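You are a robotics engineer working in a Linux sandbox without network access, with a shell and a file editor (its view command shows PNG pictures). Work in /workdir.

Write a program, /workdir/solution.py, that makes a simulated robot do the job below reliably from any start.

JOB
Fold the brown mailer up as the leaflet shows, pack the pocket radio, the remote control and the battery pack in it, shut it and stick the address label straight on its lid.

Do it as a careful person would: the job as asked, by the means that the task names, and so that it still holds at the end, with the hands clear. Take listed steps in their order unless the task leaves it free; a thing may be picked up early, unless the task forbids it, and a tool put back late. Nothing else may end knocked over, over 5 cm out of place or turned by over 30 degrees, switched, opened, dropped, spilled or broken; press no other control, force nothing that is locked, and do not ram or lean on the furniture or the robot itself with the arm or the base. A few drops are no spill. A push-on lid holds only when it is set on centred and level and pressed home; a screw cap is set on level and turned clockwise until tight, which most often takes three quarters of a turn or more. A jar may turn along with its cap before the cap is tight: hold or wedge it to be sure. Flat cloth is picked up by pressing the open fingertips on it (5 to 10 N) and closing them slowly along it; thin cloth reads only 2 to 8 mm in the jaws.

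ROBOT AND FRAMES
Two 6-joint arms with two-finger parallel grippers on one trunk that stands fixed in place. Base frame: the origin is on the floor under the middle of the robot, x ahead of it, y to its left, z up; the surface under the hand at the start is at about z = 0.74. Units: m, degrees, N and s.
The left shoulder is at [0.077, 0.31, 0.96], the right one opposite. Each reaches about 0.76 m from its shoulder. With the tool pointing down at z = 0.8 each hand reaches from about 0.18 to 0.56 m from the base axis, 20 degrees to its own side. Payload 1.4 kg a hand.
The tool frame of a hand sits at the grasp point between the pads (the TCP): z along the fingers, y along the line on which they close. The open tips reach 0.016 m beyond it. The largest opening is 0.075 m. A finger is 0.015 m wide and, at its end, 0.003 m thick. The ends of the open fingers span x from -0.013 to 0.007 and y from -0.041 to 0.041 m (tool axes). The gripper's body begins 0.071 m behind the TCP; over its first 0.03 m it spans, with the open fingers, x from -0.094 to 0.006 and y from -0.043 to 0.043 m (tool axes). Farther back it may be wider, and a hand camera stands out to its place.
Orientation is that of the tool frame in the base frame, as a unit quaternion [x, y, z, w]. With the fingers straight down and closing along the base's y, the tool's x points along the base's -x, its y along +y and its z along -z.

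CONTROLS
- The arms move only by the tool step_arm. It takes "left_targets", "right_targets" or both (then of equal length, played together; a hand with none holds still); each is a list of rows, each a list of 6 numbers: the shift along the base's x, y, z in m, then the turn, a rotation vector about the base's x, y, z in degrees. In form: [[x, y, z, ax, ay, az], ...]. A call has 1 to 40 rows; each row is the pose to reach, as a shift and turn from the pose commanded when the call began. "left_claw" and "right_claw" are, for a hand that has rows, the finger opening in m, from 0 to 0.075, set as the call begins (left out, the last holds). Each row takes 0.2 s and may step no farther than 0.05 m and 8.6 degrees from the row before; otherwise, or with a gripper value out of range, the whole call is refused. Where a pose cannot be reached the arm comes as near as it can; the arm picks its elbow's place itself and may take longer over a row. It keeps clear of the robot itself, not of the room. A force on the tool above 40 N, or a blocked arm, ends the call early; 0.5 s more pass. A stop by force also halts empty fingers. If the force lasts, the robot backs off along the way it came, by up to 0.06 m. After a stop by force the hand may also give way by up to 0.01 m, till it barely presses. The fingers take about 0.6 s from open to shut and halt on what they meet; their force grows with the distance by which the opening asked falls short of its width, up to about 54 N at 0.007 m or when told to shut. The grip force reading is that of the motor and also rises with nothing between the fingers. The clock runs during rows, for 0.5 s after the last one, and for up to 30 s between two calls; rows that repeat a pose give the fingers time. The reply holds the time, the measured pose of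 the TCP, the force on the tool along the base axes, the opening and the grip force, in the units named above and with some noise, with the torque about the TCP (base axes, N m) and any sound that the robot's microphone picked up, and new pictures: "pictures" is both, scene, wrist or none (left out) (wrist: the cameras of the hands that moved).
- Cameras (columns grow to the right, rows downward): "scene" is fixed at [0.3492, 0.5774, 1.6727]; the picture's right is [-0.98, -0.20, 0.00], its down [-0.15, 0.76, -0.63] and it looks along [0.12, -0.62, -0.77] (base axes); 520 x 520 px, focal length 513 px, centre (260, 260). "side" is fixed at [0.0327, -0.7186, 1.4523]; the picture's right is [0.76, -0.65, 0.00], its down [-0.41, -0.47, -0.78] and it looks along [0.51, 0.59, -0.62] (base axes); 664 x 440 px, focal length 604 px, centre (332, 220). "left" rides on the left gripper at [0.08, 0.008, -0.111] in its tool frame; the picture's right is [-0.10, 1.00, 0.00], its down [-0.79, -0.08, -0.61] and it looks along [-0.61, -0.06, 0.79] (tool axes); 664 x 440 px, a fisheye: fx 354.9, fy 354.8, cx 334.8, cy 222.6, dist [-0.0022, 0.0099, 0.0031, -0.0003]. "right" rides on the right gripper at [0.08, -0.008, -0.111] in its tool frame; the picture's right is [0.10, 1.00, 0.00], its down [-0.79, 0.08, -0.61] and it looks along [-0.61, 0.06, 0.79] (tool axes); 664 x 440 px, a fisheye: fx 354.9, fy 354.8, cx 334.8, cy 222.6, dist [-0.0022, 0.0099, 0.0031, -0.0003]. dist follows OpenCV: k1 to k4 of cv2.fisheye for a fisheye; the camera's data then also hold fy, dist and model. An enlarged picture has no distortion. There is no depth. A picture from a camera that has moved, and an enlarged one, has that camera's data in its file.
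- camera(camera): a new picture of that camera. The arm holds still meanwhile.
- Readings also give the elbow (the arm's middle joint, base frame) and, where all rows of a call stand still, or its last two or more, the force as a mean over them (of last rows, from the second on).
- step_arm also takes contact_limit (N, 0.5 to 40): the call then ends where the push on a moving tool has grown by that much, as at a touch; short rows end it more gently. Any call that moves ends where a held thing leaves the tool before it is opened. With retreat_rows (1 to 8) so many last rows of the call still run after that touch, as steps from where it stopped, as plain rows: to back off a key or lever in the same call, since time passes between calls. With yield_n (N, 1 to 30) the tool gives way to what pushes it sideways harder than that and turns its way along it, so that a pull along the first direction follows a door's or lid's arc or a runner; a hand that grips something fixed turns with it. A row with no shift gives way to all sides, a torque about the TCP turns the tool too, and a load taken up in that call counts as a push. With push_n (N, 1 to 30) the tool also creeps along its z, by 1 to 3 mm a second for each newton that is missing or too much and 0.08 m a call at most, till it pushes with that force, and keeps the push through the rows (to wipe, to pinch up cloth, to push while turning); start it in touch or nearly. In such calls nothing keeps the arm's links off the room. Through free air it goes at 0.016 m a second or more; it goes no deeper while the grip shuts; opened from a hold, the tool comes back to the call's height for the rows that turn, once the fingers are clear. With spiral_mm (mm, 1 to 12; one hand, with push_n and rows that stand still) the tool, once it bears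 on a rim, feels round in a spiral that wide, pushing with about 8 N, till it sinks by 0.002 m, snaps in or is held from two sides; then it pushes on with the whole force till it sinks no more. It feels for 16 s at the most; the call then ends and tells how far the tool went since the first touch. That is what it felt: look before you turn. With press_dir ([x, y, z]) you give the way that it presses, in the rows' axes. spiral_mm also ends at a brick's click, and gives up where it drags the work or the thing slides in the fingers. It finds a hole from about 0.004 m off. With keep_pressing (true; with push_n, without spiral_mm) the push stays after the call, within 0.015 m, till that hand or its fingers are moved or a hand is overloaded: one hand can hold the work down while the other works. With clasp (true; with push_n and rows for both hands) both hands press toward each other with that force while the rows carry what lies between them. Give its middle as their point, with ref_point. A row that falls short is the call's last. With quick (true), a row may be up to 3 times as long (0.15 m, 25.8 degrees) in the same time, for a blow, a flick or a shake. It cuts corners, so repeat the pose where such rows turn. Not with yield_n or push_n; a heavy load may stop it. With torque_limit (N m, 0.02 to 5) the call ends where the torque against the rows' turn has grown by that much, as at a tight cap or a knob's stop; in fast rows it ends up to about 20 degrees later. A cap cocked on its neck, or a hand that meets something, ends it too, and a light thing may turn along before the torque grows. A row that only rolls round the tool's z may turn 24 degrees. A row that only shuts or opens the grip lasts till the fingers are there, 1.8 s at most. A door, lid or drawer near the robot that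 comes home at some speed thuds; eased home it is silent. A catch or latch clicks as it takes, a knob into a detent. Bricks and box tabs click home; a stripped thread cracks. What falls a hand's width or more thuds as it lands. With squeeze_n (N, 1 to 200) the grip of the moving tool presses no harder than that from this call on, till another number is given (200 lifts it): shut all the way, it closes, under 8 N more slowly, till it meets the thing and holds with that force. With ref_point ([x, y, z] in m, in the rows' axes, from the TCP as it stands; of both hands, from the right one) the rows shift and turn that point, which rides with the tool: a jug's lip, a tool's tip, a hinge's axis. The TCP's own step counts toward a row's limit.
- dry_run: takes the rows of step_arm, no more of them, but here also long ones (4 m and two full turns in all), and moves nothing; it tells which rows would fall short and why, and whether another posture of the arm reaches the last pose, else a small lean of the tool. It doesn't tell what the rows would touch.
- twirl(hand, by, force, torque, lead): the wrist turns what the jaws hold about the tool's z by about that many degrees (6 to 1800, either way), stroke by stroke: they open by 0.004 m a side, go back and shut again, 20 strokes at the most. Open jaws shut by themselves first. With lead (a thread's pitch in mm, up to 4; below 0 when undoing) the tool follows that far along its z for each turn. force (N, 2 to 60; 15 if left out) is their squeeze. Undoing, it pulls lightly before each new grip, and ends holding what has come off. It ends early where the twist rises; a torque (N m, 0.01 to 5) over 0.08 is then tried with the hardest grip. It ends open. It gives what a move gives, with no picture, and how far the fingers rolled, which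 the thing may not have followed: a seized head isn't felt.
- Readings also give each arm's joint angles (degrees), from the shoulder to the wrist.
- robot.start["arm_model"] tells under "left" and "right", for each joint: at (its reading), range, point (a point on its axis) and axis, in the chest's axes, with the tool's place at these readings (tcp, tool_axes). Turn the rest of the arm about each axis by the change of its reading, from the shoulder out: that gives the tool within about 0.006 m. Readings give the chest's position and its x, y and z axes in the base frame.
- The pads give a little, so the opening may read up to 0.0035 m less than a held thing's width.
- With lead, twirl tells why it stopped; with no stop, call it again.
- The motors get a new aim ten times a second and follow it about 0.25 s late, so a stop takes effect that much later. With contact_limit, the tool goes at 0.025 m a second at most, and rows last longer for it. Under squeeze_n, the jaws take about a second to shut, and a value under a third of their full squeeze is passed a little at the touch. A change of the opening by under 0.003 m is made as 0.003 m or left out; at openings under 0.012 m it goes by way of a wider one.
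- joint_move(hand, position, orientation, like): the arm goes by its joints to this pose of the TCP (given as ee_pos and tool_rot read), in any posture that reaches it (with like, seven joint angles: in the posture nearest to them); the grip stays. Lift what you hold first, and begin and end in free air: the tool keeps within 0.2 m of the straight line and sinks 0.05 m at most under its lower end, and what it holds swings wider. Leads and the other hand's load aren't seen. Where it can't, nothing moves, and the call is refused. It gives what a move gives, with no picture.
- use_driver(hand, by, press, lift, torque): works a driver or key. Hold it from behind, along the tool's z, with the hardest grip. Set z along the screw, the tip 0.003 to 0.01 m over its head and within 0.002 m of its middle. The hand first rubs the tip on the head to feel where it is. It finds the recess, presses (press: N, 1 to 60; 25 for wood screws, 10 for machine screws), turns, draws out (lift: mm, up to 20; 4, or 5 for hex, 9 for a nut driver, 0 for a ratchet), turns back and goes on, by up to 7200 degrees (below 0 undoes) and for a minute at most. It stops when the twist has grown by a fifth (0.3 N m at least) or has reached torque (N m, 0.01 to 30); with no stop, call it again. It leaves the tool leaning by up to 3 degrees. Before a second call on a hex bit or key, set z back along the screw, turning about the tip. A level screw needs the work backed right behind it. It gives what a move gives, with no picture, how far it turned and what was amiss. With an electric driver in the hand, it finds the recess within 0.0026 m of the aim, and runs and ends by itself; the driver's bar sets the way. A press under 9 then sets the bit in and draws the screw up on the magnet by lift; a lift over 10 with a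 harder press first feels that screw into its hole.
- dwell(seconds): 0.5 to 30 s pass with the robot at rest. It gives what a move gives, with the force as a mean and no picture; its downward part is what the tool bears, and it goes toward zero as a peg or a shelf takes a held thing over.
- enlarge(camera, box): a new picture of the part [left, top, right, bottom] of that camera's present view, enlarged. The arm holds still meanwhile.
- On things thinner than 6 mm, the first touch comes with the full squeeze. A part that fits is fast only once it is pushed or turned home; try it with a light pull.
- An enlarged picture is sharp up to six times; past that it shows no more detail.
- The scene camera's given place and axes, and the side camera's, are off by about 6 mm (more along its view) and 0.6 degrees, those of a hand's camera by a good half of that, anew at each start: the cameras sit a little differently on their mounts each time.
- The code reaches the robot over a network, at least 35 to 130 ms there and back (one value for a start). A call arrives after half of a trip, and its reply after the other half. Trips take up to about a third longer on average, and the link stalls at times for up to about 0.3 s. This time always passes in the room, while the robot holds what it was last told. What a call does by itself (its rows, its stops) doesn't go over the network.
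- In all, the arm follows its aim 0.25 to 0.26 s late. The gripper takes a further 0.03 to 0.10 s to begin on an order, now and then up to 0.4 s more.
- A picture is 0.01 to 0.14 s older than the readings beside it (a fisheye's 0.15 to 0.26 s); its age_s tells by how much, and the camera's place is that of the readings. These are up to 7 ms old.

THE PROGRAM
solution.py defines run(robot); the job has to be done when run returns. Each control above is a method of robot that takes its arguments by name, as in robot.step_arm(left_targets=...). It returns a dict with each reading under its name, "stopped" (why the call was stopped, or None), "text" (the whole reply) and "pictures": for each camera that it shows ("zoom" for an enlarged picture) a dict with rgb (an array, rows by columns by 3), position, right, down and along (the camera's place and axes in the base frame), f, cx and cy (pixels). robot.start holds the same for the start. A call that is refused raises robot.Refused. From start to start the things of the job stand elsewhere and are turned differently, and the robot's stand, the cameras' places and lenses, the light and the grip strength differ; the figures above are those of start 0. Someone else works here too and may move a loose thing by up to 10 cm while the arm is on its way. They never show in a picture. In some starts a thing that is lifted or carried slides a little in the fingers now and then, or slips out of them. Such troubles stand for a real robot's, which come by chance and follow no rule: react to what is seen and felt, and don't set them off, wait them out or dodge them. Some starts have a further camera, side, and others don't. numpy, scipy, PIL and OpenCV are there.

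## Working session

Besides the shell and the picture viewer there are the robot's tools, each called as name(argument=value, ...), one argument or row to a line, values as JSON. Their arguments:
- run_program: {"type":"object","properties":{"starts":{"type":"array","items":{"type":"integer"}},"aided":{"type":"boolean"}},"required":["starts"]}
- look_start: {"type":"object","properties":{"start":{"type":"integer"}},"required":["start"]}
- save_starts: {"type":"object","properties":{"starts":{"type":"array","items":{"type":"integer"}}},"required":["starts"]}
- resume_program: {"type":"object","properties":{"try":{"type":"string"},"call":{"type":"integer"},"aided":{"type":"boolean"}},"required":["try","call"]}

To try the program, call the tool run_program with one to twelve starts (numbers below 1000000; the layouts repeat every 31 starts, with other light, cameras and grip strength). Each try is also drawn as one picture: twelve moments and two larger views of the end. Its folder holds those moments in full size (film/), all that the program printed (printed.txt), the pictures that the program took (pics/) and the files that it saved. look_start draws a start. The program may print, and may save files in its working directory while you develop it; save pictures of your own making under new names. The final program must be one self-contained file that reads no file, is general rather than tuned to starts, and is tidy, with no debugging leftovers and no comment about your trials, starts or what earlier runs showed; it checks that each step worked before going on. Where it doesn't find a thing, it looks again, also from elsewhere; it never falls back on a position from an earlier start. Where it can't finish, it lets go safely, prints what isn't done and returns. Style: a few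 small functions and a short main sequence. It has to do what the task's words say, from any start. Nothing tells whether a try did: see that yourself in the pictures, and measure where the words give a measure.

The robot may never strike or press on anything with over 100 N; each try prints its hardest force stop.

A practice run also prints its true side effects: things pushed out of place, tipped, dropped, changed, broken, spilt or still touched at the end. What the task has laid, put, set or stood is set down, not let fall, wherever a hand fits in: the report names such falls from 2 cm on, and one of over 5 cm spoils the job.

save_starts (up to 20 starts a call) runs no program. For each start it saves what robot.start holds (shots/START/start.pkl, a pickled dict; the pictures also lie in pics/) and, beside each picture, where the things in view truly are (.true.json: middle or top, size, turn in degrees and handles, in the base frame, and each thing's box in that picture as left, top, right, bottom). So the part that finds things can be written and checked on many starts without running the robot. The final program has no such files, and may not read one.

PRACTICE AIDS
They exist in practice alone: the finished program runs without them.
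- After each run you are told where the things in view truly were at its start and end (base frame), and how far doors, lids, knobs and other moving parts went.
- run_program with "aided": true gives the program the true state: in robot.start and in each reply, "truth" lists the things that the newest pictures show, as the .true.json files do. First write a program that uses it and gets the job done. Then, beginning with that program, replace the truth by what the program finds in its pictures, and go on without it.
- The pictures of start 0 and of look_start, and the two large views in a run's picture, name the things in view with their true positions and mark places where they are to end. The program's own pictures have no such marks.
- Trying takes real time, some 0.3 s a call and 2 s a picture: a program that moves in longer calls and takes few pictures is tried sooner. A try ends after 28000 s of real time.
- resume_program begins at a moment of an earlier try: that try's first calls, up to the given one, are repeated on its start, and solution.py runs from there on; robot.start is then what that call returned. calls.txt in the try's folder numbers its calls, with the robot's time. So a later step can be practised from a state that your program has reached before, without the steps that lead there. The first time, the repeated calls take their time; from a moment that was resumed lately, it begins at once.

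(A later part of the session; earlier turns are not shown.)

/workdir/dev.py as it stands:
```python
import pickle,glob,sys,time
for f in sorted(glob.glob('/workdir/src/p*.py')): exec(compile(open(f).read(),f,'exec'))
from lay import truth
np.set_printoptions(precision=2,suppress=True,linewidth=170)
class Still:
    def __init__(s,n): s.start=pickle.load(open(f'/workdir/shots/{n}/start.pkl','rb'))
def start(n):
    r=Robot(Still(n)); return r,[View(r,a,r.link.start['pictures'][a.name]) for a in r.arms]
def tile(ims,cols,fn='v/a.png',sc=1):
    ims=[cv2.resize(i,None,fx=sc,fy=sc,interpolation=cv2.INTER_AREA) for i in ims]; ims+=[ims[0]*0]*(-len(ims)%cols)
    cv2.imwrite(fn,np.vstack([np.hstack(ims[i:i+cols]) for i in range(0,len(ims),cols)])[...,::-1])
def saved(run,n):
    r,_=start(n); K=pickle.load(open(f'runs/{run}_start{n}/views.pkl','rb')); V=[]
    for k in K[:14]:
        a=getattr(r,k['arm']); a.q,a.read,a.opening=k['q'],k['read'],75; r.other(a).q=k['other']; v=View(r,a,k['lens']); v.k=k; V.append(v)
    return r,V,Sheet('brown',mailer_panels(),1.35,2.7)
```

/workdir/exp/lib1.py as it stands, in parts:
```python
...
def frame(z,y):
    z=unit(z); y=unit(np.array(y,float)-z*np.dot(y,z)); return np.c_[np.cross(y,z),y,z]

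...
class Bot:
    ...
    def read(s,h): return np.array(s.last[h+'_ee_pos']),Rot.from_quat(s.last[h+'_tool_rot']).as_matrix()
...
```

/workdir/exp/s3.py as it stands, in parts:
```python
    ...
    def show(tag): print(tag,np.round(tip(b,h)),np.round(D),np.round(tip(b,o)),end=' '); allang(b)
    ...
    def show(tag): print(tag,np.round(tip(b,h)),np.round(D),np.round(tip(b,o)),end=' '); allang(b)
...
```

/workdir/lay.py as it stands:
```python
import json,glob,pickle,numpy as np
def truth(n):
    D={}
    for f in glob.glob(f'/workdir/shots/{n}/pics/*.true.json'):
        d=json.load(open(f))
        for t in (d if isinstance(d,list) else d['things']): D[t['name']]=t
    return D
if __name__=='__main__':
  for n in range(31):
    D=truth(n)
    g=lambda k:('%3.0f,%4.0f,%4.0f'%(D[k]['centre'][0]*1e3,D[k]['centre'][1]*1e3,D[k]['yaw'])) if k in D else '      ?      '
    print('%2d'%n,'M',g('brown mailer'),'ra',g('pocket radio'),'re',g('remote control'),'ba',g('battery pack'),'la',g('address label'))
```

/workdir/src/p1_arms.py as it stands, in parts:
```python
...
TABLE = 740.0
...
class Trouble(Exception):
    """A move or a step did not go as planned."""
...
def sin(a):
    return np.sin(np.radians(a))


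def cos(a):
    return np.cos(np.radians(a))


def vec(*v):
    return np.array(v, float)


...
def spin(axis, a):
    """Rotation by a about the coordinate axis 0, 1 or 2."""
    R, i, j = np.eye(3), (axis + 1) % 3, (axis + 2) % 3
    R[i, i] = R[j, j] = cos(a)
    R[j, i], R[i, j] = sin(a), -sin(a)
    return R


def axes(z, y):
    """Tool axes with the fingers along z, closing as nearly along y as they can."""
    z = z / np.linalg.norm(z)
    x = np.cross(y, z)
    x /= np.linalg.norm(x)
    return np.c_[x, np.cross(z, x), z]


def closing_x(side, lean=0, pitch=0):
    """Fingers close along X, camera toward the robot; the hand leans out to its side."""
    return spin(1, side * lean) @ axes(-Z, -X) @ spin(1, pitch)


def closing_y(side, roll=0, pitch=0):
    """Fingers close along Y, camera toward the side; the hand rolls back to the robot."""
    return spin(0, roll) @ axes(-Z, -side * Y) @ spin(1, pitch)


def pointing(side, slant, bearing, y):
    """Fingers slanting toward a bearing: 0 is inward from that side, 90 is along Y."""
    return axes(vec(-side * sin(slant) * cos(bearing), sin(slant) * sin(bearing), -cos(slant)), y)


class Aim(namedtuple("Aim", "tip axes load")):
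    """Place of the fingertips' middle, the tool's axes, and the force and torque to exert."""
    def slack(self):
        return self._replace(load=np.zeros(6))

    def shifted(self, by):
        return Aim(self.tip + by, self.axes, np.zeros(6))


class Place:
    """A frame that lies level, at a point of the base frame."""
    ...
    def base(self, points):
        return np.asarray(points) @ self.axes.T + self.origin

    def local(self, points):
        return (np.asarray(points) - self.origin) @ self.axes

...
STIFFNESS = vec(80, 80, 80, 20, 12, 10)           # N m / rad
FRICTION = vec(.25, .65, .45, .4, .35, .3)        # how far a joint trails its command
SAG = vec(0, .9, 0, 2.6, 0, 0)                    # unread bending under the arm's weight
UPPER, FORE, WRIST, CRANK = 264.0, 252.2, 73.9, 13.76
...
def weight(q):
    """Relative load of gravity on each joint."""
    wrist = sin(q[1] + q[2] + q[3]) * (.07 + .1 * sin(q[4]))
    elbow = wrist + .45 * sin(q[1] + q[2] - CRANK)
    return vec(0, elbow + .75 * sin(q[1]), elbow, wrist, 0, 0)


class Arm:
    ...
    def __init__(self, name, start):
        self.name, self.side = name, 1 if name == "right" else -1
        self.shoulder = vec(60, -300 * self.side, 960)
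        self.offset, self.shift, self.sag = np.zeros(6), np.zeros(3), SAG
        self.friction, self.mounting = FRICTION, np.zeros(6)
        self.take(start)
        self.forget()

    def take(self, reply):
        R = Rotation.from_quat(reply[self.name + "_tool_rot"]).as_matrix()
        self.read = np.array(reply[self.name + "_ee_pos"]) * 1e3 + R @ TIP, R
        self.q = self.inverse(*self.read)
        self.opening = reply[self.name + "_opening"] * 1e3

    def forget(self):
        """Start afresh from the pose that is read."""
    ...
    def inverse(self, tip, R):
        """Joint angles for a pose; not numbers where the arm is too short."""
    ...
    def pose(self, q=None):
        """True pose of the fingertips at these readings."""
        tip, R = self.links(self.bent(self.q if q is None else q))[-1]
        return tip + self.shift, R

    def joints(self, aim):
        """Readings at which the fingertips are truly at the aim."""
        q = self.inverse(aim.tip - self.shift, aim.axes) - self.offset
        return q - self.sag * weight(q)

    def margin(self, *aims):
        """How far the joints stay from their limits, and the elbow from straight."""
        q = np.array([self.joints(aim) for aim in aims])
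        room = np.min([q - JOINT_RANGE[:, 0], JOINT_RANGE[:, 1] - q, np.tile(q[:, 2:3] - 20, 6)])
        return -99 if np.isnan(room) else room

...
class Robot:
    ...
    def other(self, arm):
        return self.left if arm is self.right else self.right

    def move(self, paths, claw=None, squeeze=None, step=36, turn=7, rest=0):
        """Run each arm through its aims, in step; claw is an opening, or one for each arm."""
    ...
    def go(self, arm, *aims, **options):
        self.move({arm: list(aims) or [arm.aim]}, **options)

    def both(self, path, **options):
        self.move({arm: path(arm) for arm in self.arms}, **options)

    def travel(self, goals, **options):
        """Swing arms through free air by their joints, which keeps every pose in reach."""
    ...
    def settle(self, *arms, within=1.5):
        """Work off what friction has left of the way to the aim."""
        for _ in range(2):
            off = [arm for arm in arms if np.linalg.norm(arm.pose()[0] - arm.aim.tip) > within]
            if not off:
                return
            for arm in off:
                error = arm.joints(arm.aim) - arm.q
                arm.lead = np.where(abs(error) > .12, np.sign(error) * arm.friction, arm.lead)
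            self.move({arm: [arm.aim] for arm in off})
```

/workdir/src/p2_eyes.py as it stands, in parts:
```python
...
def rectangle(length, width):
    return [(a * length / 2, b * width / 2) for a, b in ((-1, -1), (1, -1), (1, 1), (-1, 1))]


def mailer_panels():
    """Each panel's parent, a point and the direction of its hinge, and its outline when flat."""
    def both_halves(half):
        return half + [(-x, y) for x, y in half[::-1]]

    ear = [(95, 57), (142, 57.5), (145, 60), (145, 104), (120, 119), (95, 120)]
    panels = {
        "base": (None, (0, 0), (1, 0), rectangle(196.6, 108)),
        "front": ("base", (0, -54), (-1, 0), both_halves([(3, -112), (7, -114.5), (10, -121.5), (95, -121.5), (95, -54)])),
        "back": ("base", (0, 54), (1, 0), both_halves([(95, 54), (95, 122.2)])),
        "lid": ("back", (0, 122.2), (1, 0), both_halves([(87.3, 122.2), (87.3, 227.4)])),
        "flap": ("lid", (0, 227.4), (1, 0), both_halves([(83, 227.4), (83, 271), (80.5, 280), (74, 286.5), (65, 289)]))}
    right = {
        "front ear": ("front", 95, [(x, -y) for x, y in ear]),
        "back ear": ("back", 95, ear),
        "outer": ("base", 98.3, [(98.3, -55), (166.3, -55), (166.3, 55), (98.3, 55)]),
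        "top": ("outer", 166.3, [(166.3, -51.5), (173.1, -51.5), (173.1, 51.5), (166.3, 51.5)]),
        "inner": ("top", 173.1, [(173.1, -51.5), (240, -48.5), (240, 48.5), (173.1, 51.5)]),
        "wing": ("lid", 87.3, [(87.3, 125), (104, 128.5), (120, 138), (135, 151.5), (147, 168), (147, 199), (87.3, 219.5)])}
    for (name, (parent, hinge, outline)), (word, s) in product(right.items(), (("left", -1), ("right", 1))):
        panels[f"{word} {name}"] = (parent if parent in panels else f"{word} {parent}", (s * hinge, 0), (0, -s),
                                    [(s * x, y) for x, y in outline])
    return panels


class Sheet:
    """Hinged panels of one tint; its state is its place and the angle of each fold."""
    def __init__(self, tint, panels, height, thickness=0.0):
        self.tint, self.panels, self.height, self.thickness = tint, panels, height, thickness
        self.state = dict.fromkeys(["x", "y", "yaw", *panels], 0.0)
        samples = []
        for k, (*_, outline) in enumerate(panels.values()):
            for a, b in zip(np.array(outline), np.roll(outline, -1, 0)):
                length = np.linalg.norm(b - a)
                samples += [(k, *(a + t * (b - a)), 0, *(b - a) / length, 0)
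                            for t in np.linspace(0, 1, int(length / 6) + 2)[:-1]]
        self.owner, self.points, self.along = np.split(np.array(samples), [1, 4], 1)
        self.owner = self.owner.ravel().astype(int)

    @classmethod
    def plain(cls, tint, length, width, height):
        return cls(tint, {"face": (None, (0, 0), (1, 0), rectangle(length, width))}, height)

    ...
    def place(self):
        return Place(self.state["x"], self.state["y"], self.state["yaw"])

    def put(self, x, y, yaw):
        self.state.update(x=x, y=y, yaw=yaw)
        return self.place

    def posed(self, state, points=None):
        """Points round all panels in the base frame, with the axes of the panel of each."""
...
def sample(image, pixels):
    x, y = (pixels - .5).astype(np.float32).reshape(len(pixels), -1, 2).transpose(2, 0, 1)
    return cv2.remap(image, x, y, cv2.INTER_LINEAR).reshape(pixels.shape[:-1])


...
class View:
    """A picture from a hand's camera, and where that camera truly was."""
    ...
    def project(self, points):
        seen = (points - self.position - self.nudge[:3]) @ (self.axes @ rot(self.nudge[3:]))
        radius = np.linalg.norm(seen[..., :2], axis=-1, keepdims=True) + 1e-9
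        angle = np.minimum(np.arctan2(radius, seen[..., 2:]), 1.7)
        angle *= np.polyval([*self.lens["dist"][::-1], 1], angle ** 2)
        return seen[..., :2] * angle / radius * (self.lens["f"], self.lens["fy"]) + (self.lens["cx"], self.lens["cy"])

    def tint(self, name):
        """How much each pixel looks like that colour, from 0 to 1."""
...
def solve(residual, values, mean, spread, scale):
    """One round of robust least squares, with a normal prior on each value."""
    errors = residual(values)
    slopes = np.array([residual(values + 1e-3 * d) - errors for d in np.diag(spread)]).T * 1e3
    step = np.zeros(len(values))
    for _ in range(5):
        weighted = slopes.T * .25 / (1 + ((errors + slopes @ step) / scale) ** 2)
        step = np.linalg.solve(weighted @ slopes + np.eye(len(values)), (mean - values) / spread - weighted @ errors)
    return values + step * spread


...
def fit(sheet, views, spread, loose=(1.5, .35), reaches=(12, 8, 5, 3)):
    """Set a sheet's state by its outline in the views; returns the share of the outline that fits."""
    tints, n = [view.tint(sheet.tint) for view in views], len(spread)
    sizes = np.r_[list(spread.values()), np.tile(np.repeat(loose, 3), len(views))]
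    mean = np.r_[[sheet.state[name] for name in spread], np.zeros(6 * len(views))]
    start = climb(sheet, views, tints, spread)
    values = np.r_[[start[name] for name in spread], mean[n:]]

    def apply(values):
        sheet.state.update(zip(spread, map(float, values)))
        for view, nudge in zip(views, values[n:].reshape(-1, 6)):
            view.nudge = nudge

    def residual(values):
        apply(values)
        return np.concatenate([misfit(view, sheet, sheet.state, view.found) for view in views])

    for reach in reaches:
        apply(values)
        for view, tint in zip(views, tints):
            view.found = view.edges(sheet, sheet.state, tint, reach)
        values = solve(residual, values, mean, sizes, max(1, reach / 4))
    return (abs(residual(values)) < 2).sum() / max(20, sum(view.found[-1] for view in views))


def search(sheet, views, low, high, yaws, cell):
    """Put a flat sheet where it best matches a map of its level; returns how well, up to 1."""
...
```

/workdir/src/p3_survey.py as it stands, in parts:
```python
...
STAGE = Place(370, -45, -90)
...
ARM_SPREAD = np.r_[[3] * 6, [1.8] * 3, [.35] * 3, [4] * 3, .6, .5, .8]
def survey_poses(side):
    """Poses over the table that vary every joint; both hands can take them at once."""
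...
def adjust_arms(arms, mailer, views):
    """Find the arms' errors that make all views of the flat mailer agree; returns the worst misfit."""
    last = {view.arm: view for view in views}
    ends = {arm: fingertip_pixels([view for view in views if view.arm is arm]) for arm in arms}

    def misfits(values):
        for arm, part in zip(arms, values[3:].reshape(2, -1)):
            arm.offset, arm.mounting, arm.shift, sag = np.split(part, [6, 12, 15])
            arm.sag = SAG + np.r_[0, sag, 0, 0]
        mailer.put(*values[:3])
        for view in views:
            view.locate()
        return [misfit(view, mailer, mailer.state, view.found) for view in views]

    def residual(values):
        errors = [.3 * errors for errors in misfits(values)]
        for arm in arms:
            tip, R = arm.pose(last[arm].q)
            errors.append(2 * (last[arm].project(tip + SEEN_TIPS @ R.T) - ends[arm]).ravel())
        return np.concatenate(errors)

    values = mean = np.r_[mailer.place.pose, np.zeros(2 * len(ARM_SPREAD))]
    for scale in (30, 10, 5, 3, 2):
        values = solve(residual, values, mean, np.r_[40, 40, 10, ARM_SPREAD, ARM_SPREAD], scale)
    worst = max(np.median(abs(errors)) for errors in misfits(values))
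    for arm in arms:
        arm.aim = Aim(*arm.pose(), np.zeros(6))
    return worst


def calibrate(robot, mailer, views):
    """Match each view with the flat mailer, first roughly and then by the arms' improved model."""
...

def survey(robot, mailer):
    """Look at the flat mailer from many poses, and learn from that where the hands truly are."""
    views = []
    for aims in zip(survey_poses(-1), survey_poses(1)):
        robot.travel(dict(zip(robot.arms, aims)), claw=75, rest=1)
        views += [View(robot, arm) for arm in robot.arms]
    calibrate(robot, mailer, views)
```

```bash
cd /workdir && sed -i 's/^ARM_SPREAD = .*/ARM_SPREAD = np.r_[.8, 1.2, 1.2, 3, 2, 2, [2] * 3, [.3] * 3, 10, 7, 4, .4, .3, .5]/' src/p3_survey.py && sed -i 's/^SAG = vec(0, .9, 0, 2.6, 0, 0) /SAG = vec(0, .4, .1, 2.8, 0, 0)/' src/p1_arms.py && cat > t.py <<'E'
from dev import *
import dev
s0=dev.solve
def solve1(res,val,mean,sp,sc):
    x=s0(res,val,mean,sp,sc); dev.cost=(.25*sc**2*np.log1p((res(x)/sc)**2)).sum()+(((x-mean)/sp)**2).sum(); return x
dev.solve=solve1
S={}
for n in (0,20,19,4):
    r,V,m=S[n]=saved(107,n); calibrate(r,m,V); T=truth(n)['brown mailer']; t=vec(T['centre'][0]*1e3,T['centre'][1]*1e3,T['yaw'])
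    print(n,m.place.pose-t,round(dev.cost))
    for a in r.arms: print('   ',a.offset,a.mounting,a.shift,a.sag[1:4])
def total(play,mode):
    c=[]
    for n,(r,V,m) in S.items():
        for v in V:
            k=v.k; s=np.tanh((k['qc']-k['q'])/.1) if mode==0 else k['lead']/FRICTION if mode==1 else np.tanh(weight(k['q'])/.03)
            v.q=k['q']-play*s
        adjust_arms(r.arms,m,V); c.append(round(dev.cost))
    return c
print(total(np.zeros(6),0))
for j in (0,4,5,3):
    for mode in (0,1): print(j,mode,total(np.eye(6)[j]*.12,mode))
print('w',total(np.eye(6)[3]*-.15,2))
E
python3 t.py
```

```text
0 [-7.8  -9.74 -0.74] 77
    [ 0.28 -0.21 -0.18 -3.24 -2.41 -1.29] [ 4.02 -1.78 -2.34 -0.15 -0.21  0.07] [-14.34   1.32   0.53] [0.38 0.19 3.  ]
    [-0.67 -0.06  0.19  5.13  1.32 -1.8 ] [ 1.26 -2.89 -2.2  -0.03  0.18  0.07] [14.34 -1.32 -3.27] [0.23 0.14 2.8 ]
20 [-0.83 -0.65 -0.38] 88
    [ 0.52 -0.9   0.77 -2.69  0.75  0.51] [ 2.64  1.49  0.24  0.    0.15 -0.07] [-7.58  1.17  0.41] [0.34 0.17 2.78]
    [ 0.01 -0.54  0.67  0.92  0.26 -0.12] [ 2.75  2.22 -4.8  -0.18  0.42 -0.13] [ 7.59 -1.17  0.95] [0.08 0.2  2.92]
19 [-7.84 -0.13  0.32] 74
    [-0.12 -0.16  0.27  0.42 -0.5  -0.15] [ 0.5  -1.51  0.81 -0.2  -0.26  0.14] [-3.42  2.   -1.95] [0.03 0.12 2.86]
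    [-0.34 -0.56  0.84  1.2  -1.12 -0.49] [ 4.17 -0.35 -2.46 -0.    0.41  0.05] [ 3.41 -2.   -0.88] [0.19 0.14 2.79]
4 [-3.73  1.89  0.18] 78
    [ 0.35 -0.3   0.82  0.97  2.76  1.44] [-1.32 -1.09  1.06  0.16  0.14  0.24] [ 1.64  0.1  -1.54] [0.09 0.21 2.77]
    [ 0.46 -0.84  0.85 -0.79 -0.41 -3.04] [-0.96 -2.61  0.84  0.35  0.04 -0.1 ] [-1.65 -0.1   1.04] [0.25 0.18 2.85]
[77, 88, 74, 78]
0 0 [72, 76, 65, 78]
0 1 [72, 74, 64, 77]
4 0 [80, 94, 78, 82]
4 1 [81, 94, 78, 82]
5 0 [78, 87, 76, 81]
5 1 [78, 88, 75, 80]
3 0 [75, 91, 79, 72]
3 1 [82, 88, 82, 76]
w [76, 84, 75, 76]
```

```bash
cd /workdir && python3 - <<'E'
s=open('t.py').read(); s=s[:s.index('for j in (0,4')].replace("    for a in r.arms: print","    #")+"for p in (.1,.15,.2,.25): print(p,total(np.eye(6)[0]*p,1))\n"; open('t.py','w').write(s)
s=open('src/p1_arms.py').read()
s=s.replace('FRICTION = vec(.25, .65, .45, .4, .35, .3)        # how far a joint trails its command','''FRICTION = vec(.38, .6, .48, .35, .4, .3)         # how far a link trails its command
PLAY = vec(.16, 0, 0, 0, 0, 0)                    # the part of that which the readings miss''')
s=s.replace('SAG = vec(0, .4, .1, 2.8, 0, 0)','SAG = vec(0, .2, .15, 2.85, 0, 0)').replace('2.85, 0, 0)                   #','2.85, 0, 0)                 #')
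s=s.replace('''        self.friction, self.mounting = FRICTION, np.zeros(6)
''','''        self.mounting, self.lead = np.zeros(6), np.zeros(6)
''').replace('self.q = self.inverse(*self.read)','self.q = self.inverse(*self.read) - PLAY * self.lead / FRICTION').replace('self.friction','FRICTION').replace('arm.friction','FRICTION')
open('src/p1_arms.py','w').write(s)
E
python3 t.py; sed -n '/^FRICTION/,/^TIP/p' src/p1_arms.py
```

```text
0 [-7.39 -9.8  -0.75] 77
20 [-0.4  -0.61 -0.37] 87
19 [-7.54 -0.13  0.32] 72
4 [-3.37  1.79  0.19] 77
[77, 87, 72, 77]
0.1 [72, 78, 65, 75]
0.15 [71, 74, 63, 75]
0.2 [71, 72, 62, 75]
0.25 [72, 71, 62, 76]
FRICTION = vec(.38, .6, .48, .35, .4, .3)         # how far a link trails its command
PLAY = vec(.16, 0, 0, 0, 0, 0)                    # the part of that which the readings miss
SAG = vec(0, .2, .15, 2.85, 0, 0)                 # unread bending under the arm's weight
UPPER, FORE, WRIST, CRANK = 264.0, 252.2, 73.9, 13.76
HAND = vec(44.4, 0, 182.2)                        # from the wrist to the fingertips
TIP = vec(0, 0, 16)                               # from the TCP to the fingertips
```

```bash
cd /workdir && python3 - <<'E'
s=open('src/p1_arms.py').read()
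s=s.replace('vec(.38, .6,','vec(.41, .6,').replace('vec(.16, 0,','vec(.19, 0,')
s=s.replace('''        self.opening = reply[self.name + "_opening"] * 1e3
''','''        self.opening = reply[self.name + "_opening"] * 1e3
        self.strain = np.linalg.norm(reply[self.name + "_ft_force"])
''')
s=s.replace('''    def joints(self, aim):''','''    def point(self, at=(0, 0, 0)):
        tip, R = self.pose()
        return tip + R @ at

    def joints(self, aim):''')
open('src/p1_arms.py','w').write(s)
s=open('src/p2_eyes.py').read()
s=s.replace('''(s * hinge, 0), (0, -s),
                                    [(s''','''(s * hinge, 0), (0, -s),
                                    [(s''')
s=s.replace('''    """One round of robust least squares, with a normal prior on each value."""''','''    """One round of robust least squares with normal priors; returns the values and their doubt."""''')
s=s.replace('''        step = np.linalg.solve(weighted @ slopes + np.eye(len(values)), (mean - values) / spread - weighted @ errors)
    return values + step * spread''','''        covariance = np.linalg.inv(weighted @ slopes + np.eye(len(values)))
        step = covariance @ ((mean - values) / spread - weighted @ errors)
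    return values + step * spread, np.sqrt(np.diag(covariance)) * spread''')
s=s.replace('''        values = solve(residual, values, mean, sizes, max(1, reach / 4))
''','''        values, doubts = solve(residual, values, mean, sizes, max(1, reach / 4))
    sheet.doubt.update(zip(spread, doubts))
''')
s=s.replace('''*panels], 0.0)
''','''*panels], 0.0)
        self.doubt = {}
''')
open('src/p2_eyes.py','w').write(s)
s=open('src/p3_survey.py').read()
s=s.replace('ARM_SPREAD, ARM_SPREAD], scale)','ARM_SPREAD, ARM_SPREAD], scale)[0]')
a=s.index('def survey(')
s=s[:a]+'''def table_edge(views):
    """The x at which the dark floor gives way to the table."""
    xs = np.arange(150, 430, 3.)
    grid = np.stack(np.meshgrid(xs, np.arange(-500, 500, 10), [TABLE]), -1)[:, :, 0]
    total = count = 0
    for view in views:
        pixels = view.project(grid)
        seen = sample(view.clear * ((view.tint("brown") < .7) | (view.light < 4.2)), pixels)
        total, count = total + (seen * np.clip(sample(view.light, pixels), 4, 4.6)).sum(0), count + seen.sum(0)
    light = (total + 4) / (count + 1)
    return xs[2 + np.argmax(light[4:] - light[:-4])]
'''
open('src/p3_survey.py','w').write(s)
E
cat > src/p4_job.py <<'E'


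# ---------------------------------------------------------------- the job's state

class Job(Robot):
    """The robot with what it knows of the mailer and the other things."""

    def __init__(self, link):
        super().__init__(link)
        self.mailer = Sheet("brown", mailer_panels(), 1.35, 2.7)
        self.fold = self.mailer.state
        keys = {place: (None, (0, 0), (1, 0), np.add(rectangle(7, 7), place))
                for place in product(np.linspace(-52, 23, 7), (-10, 0, 10))}
        self.items = {"remote control": Sheet("keys", keys, 16), "pocket radio": Sheet.plain("red", 90, 54, 8, 16),
                      "battery pack": Sheet.plain("blue", 52, 30, 8, 12)}
        self.label = Sheet.plain("white", 100, 91, 75)
        self.edge = None

    @property
    def box(self):
        return self.mailer.place

    def tip(self, arm, at=(0, 0, 0)):
        """Where a point of a tool is in the mailer's frame."""
        return self.box.local(arm.point(at))

    def expect(self, name, angle, doubt=12):
        self.fold[name], self.mailer.doubt[name] = angle, doubt

    def look(self, *arms):
        """Correct the mailer's place and its folds by what these hands' cameras show."""
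        views, before = [View(self, arm) for arm in arms or self.arms], dict(self.fold)
        folds = {name: max(doubt, 2) for name, doubt in self.mailer.doubt.items() if name in self.mailer.panels}
        results = []
        for shift, turn, more in ((5, 2, 1), (20, 6, 1.5), (50, 15, 1.5)):
            self.fold.update(before)
            spread = {"x": shift, "y": shift, "yaw": turn} | {name: more * doubt for name, doubt in folds.items()}
            results.append((fit(self.mailer, views, spread), dict(self.fold)))
            if results[-1][0] > .8:
                break
        match, state = max(results, key=lambda result: result[0])
        self.fold.update(state if match > .5 else before)
        if match <= .5:
            raise Trouble("the mailer does not look as it should")

    def lookout(self, arm):
        """A place beside and above the mailer from which a hand sees it."""
        return self.box.aim((arm.side * 190, -35, 150), pointing(arm.side, 35, 12, -X))

    def step_back(self, *arms, claw=None):
        self.travel({arm: self.lookout(arm) for arm in arms}, claw=claw)

    def let_go(self, arm, opening, up=80):
        self.go(arm, arm.aim.slack(), claw=opening, rest=2)
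        self.go(arm, arm.aim.shifted(up * Z))

    def press(self, goals, force):
        """Come down slowly with shut fingers, each on its aim, and bear on what they meet."""
        self.move({arm: [aim.shifted(15 * Z)] for arm, aim in goals.items()}, claw=0)
        self.move({arm: [aim.shifted(-2 * Z)] for arm, aim in goals.items()}, step=5)
        self.move({arm: [Aim(vec(*aim.tip[:2], arm.point()[2]), aim.axes, vec(0, 0, -force, 0, 0, 0))]
                   for arm, aim in goals.items()})


def viewpoint(target, tool, distance):
    """Aim from which a hand's camera sees a point of the base frame above its fingers."""
    return Aim(target - tool @ (vec(80, 0, -126) + distance * vec(-.42, 0, .91)), tool, np.zeros(6))


def find(job, arm, things, spots):
    """Look from one spot after another until each of the things is seen."""
    missing, views = dict(things), []
    for spot in spots:
        outward = Place(0, 0, np.degrees(np.arctan2(*(spot - arm.shoulder[:2])[::-1])) / 2 - 90).axes
        aims = [viewpoint(vec(*spot, TABLE + 40), outward @ closing_x(1, 0, pitch), 290) for pitch in (0, -10, -20, -30)]
        job.travel({arm: next((aim for aim in aims if arm.margin(aim) > 12), aims[-1])}, claw=75)
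        views.append(View(job, arm))
        for name, thing in list(missing.items()):
            low, high = spot - (200, 260), spot + (200, 260)
            if (search(thing, views[-1:], low, high, range(-170, 10, 4), 2) > .45
                    and fit(thing, views[-1:], {"x": 3, "y": 3, "yaw": 4}, (.5, .1), (5, 4, 3)) > .55):
                del missing[name]
        if not missing:
            return
    raise Trouble("not found: " + ", ".join(missing))


def spots(arm):
    """Points that cover an arm's side of the table."""
    return [vec(x, -arm.side * y) for x, y in ((400, 300), (510, 280), (330, 340), (480, 430), (480, 160), (350, 480), (330, 160))]


def survey(job):
    """Look at the flat mailer from many poses to learn where the hands truly are; find all things."""
    views = []
    for aims in zip(survey_poses(-1), survey_poses(1)):
        job.travel(dict(zip(job.arms, aims)), claw=75, rest=1)
        views += [View(job, arm) for arm in job.arms]
    calibrate(job, job.mailer, views)
    job.edge = table_edge(views)
    find(job, job.left, job.items, spots(job.left))
    find(job, job.right, {"address label": job.label}, spots(job.right))


def neighbours(job):
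    """Points round the things that lie beside the mailer."""
    feeder = Sheet.plain("", 124, 150, 0)
    feeder.put(*job.label.place.base((0, 25, 0))[:2], job.label.state["yaw"])
    return np.concatenate([thing.posed(thing.state)[0][:, :2] for thing in (feeder, *job.items.values())])


def roomy_y(job, x, yaw, wish):
    """The y nearest the wish at which the mailer lies well clear of its neighbours."""
    others = neighbours(job)

    def merit(y):
        points = job.mailer.posed(job.fold | {"x": x, "y": y, "yaw": yaw})[0]
        points = points[points[:, 2] < TABLE + 25, :2]
        return min(25, np.linalg.norm(points[:, None] - others, axis=2).min()) - abs(y - wish) / 10

    return max(job.fold["y"] + np.arange(-60, 61, 10), key=merit)
E
cat > src/p5_walls.py <<'E'


# ---------------------------------------------------------------- front and back wall

WALL = 67.5
FRONT, BACK = vec(0, -54, 1.3), vec(0, 54, 1.3)


def ray(angle):
    """Direction from the front hinge along a wall that is folded up by that angle."""
    return vec(0, -cos(angle), sin(angle))


def drag_flat(job, goal):
    """Slide the flat mailer to a place under the shut fingers of both hands."""
    start = job.box.pose
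    if (abs(goal - start) < (8, 12, 4)).all():
        return
    across = spin(2, -(start[2] + goal[2]) / 2 - 90) @ X
    places = [Place(*pose) for pose in np.linspace(start, goal, 9)]
    paths = {}
    for arm in job.arms:
        points = [place.base(vec(0, -5, 3) + arm.side * 92 * across) for place in places]
        tools = [STAGE.axes @ pointing(arm.side, slant, 45, -X) for slant in (20, 30, 40, 50)]
        paths[arm] = max(([Aim(point, tool, np.zeros(6)) for point in points] for tool in tools),
                         key=lambda path: min(20, arm.margin(*path, path[0].shifted(110 * Z), path[-1].shifted(110 * Z))))
    job.travel({arm: path[0].shifted(110 * Z) for arm, path in paths.items()}, claw=0)
    job.press({arm: path[0] for arm, path in paths.items()}, 6)
    job.both(lambda arm: [aim._replace(load=arm.aim.load) for aim in paths[arm]], step=9, rest=1)
    job.both(lambda arm: [arm.aim.slack(), arm.aim.shifted(110 * Z)])
    job.mailer.put(*goal)


def lay_out(job):
    """Bring the flat mailer square before the robot, with its front wall on the table."""
    x = max(job.edge + 135, np.clip(job.fold["x"], 368, 390))
    for _ in range(4):
        job.step_back(*job.arms, claw=75)
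        job.look()
        goal = vec(x, roomy_y(job, x, -90, -75), -90)
        if (abs(goal - job.box.pose) < (12, 25, 6)).all():
            return
        drag_flat(job, goal)
    raise Trouble("the mailer would not slide into place")


def pry_front(job, along, pitch):
    """Grip the flat front wall between its hinge and its edge, and roll it up a little."""
    arm, box, inner = job.right, job.box, vec(0, -37.5, 0)

    def aim(point, tilt, at, push=0, torque=0):
        return box.aim(point, closing_y(1, -tilt, pitch), (0, 0, -push), (torque, 0, 0), at)

    foot = vec(along, -49.5, 0)
    job.travel({arm: aim(foot + 70 * Z, -2, inner)}, claw=75)
    job.go(arm, aim(foot + 16 * Z, -2, inner))
    job.go(arm, aim(foot + 2 * Z, -2, inner), step=5)
    foot[2] = job.tip(arm, inner)[2]
    job.go(arm, aim(foot, -2, inner, 20, .75))
    job.go(arm, aim(foot, -2, .95 * inner, 20, .75), claw=WALL - 14, squeeze=14, rest=4)
    inner = inner * arm.opening / 75
    foot, tilt = job.tip(arm, inner), -2
    for end in (10, 36):
        if arm.opening > WALL - 10:
            job.go(arm, *[aim(foot, t, inner, 20, -.2 * (t > -2)) for t in np.arange(tilt, end + 1, 2)], step=4)
            tilt = end
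    job.go(arm, aim(foot, tilt, inner), claw=75, rest=2)
    job.go(arm, aim(foot + (0, -10, 25), tilt, inner), aim(foot + (0, -10, 70), tilt / 3, inner))


def pinch_front(job, along, pitch):
    """Close on the edge of the slanting front wall and follow it up; returns the radius of the pinch."""
    arm, box, start, lean = job.right, job.box, min(job.fold["front"], 60), 15
    depth = (WALL * sin(start) - 4.7 + 6 * sin(pitch)) / cos(lean)

    def span(angle):
        return max(3, depth * cos(angle + lean) / sin(angle + lean) + 3)

    def aim(angle, opening, gap=0):
        edge = FRONT + along * X + WALL * ray(angle)
        return box.aim(edge - depth * ray(90 - lean) + (opening / 2 - gap) * ray(180 - lean),
                       closing_y(1, lean, pitch), (0, 0, -3 * (angle > start)))

    opening = min(75, span(start) + 18)
    ready, back = aim(start, opening, 9), box.axes @ ray(90 - lean)
    job.travel({arm: ready.shifted(25 * back + 45 * Z)}, claw=opening)
    job.go(arm, ready.shifted(20 * back))
    job.go(arm, ready, step=5)
    job.go(arm, aim(start, span(start)), claw=0, squeeze=25, rest=3)
    if start < 46:
        job.go(arm, *[aim(angle, span(angle)) for angle in np.arange(start + 4, 50, 4)], step=6)
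    job.go(arm, *[aim(angle, span(angle)) for angle in np.arange(75, max(49, start), -4)[::-1]],
           claw=0, squeeze=200, step=6, rest=2)
    return min(WALL - 8, (job.tip(arm)[2] - 1.3) / sin(75))


def raise_front(job):
    """Work the front wall up until the right hand holds it deep between its fingers."""
    arm = job.right
    for attempt in range(12):
        along, angle = (60, 45, 70)[attempt % 3], job.fold["front"]
        if angle < 11:
            pry_front(job, along, (-20, -12, -26)[attempt % 3])
            job.expect("front", 12, 8)
        else:
            radius = pinch_front(job, 60, -20 if angle < 34 else -30)
            if arm.opening > 1 and angle >= 34:
                job.expect("front", 75, 6)
                return
            if arm.opening > 1:
                def aim(angle, roll, *load):
                    return job.box.aim(FRONT + 60 * X + radius * ray(angle), closing_y(1, roll, -20), *load)
                job.go(arm, *[aim(t, 86 - t, (0, 0, -5), (-.25, 0, 0)) for t in (80, 85, 90)], rest=15)
                job.go(arm, *[aim(t, 15) for t in (80, 70, 60, 50)])
            job.expect("front", 44 if arm.opening > 1 else angle)
            job.let_go(arm, 50, 50)
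        job.step_back(arm, claw=75)
        job.look()
    raise Trouble("the front wall would not come up")


class Pinch:
    """A hand's hold on the front wall, by which it steadies, tilts or slides the mailer."""

    def __init__(self, job, arm, pitch):
        self.job, self.arm, self.pitch = job, arm, pitch
        self.along, self.radius = job.tip(arm)[0], (job.tip(arm)[2] - 1.3) / sin(job.fold["front"])

    def aim(self, angle, push=0, rest=87):
        return self.job.box.aim(FRONT + self.along * X + self.radius * ray(angle), closing_y(self.arm.side, 90 - angle, self.pitch),
                                (0, 0, -push), (-.41 * np.radians(angle - rest), 0, 0))

    def slide(self, x, y, yaw, angle, rest=87):
        job = self.job
        job.go(self.arm, self.aim(angle, 0, rest))
        job.mailer.put(x, y, yaw)
        job.go(self.arm, self.aim(angle, 0, rest), step=12, turn=3)
        job.expect("front", angle, 4)
        self.steady(angle, rest)

    def steady(self, angle, rest=87):
        """Bear down, and have the other hand see where the mailer has come to lie."""
        self.job.go(self.arm, self.aim(angle, 10, rest), rest=1)
        self.job.look(self.job.other(self.arm))
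        self.along = self.job.tip(self.arm)[0]


def hold_down(job, point):
    """Pin a flat panel to the table with the left hand, which leans out of the right one's way."""
    aim = job.box.aim((*point, 3), pointing(-1, 42, 5, Y))
    job.travel({job.left: aim.shifted(job.box.axes @ (-40, 0, 125))}, claw=0)
    job.go(job.left, aim.shifted(90 * Z))
    job.press({job.left: aim}, 18)


def raise_back(job):
    """Crease the back wall: pin the lid, and carry the base up and over by the front wall."""
    arm, pinch = job.right, Pinch(job, job.right, -30)
    x = max(375, job.edge + 20) - 54
    pinch.slide(x, roomy_y(job, x, -95, -75), -95, 80, 50)
    hold_down(job, (-50, 155))
    box, pinned, hinge, extra = job.box, job.tip(job.left)[1], BACK + pinch.along * X, 0

    def aim(lift, effort=1):
        wall = np.interp(lift, (0, 10, 50, 90, 145), (82, 86, 102, 106, 114))
        force = effort * ((np.interp(lift, (0, 50, 90, 145), (1, 3, 5.5, 6.5)) + extra) * ray(lift + 90)
                          - np.interp(lift, (5, 20, 50), (0, 6, 9)) * ray(lift))
        lever = pinch.radius * ray(wall)
        return box.aim(hinge + 106 * ray(lift) + lever, closing_y(1, 90 - wall, -30), force, np.cross(force, lever) / 1e3)

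    job.go(arm, aim(0, 0), aim(6, 0))
    for low, high in zip((6, 20, 35, 50, 65, 80, 95, 105), (20, 35, 50, 65, 80, 95, 105, 112)):
        job.go(arm, *map(aim, np.linspace(low, high, 4)[1:]))
        hinge[1] = BACK[1] + job.tip(job.left)[1] - pinned
        _, y, z = box.axes.T @ arm.pose()[1][:, 2]
        _, y, z = job.tip(arm) - pinch.radius * ray(np.degrees(np.arctan2(-z, y))) - hinge
        extra = np.clip(extra + .4 * (high - np.degrees(np.arctan2(z, -y))), -4, 8)
        if arm.opening < 1:
            raise Trouble("the front wall slipped from the fingers")
    job.go(arm, aim(112), rest=15)
    extra = 0
    job.go(arm, *[aim(lift, max(0, lift - 50) / 70) for lift in range(105, 44, -5)])
    job.go(job.left, job.left.aim.slack(), job.left.aim.shifted(50 * Z), job.left.aim.shifted(box.axes @ (-100, -15, 107)),
           job.left.aim.shifted(box.axes @ (-170, -115, 130)))
    x = max(385, job.edge + 75)
    goal = x, roomy_y(job, x, -92, -75), -92
    box = Place(*(box.pose + goal) / 2)
    job.go(arm, *[aim(lift, 0) for lift in range(40, -1, -5)])
    job.mailer.put(*box.pose)
    job.expect("back", 49, 10)
    job.step_back(job.left)
    pinch.slide(*goal, 80, 55)
    if job.fold["back"] < 38:
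        raise Trouble("the back wall did not take its crease")


def overbend_front(job):
    """Press the front wall nearly flat on the base, so that it springs back to upright."""
    arm, along, outer = job.right, job.tip(job.right)[0], vec(0, 17, 0)
    hold_down(job, (-55, 28))
    pin = job.left.aim

    def push(angle, effort=1):
        return effort * .41 * np.radians(.42 * angle + 9.3) / .052 * ray(angle + 90)

    def aim(angle, effort=1, more=0):
        point = FRONT + along * X + 52 * ray(angle) + (1.3 + max(0, 15.5 * cos(angle))) * ray(angle - 90)
        return job.box.aim(point, closing_y(1, 0, -35), push(angle, effort) - more * Z, at=outer)

    def sweep(angles, efforts, **options):
        job.move({arm: list(map(aim, angles, efforts)),
                  job.left: [pin._replace(load=pin.load - np.r_[job.box.axes @ (push(*a) * (.6, .6, 0)), 0, 0, 0])
                             for a in zip(angles, efforts)]}, **options)

    sweep([80], [1], claw={arm: 34}, rest=1)
    sweep(np.linspace(85, 170, 15), np.ones(15), rest=1)
    for more in (5, 10, 14, 18, 22):
        if arm.strain < 32:
            job.go(arm, aim(170, 1, more), rest=3)
    job.go(arm, rest=12)
    angles = np.linspace(165, 76, 16)
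    sweep(angles, np.clip((angles - 88) / 77, 0, 1))
    job.move({arm: [arm.aim.shifted(60 * Z)], job.left: [pin.slack(), pin.shifted(90 * Z), pin.shifted(job.box.axes @ (-130, -20, 130))]})
    job.expect("front", 87, 8)
    for side in job.arms:
        job.expect(side.name + " front ear", -45, 15)
    job.step_back(*job.arms, claw=75)
    job.look()
    if job.fold["front"] < 80:
        raise Trouble("the front wall does not stay up")
E
sed -i 's/def plain(cls, tint, length, width, height):/def plain(cls, tint, length, width, height, thickness=0):/; s/rectangle(length, width))}, height)/rectangle(length, width))}, height, thickness)/' src/p2_eyes.py
sed -i 's/np.array(outline), np.roll(outline, -1, 0))/np.array(outline), np.roll(outline, -1, 0))/' src/p2_eyes.py
cat > src/p9_main.py <<'E'


STEPS = [survey, lay_out, raise_front, raise_back, overbend_front]
E
```

```text
(no output)
```

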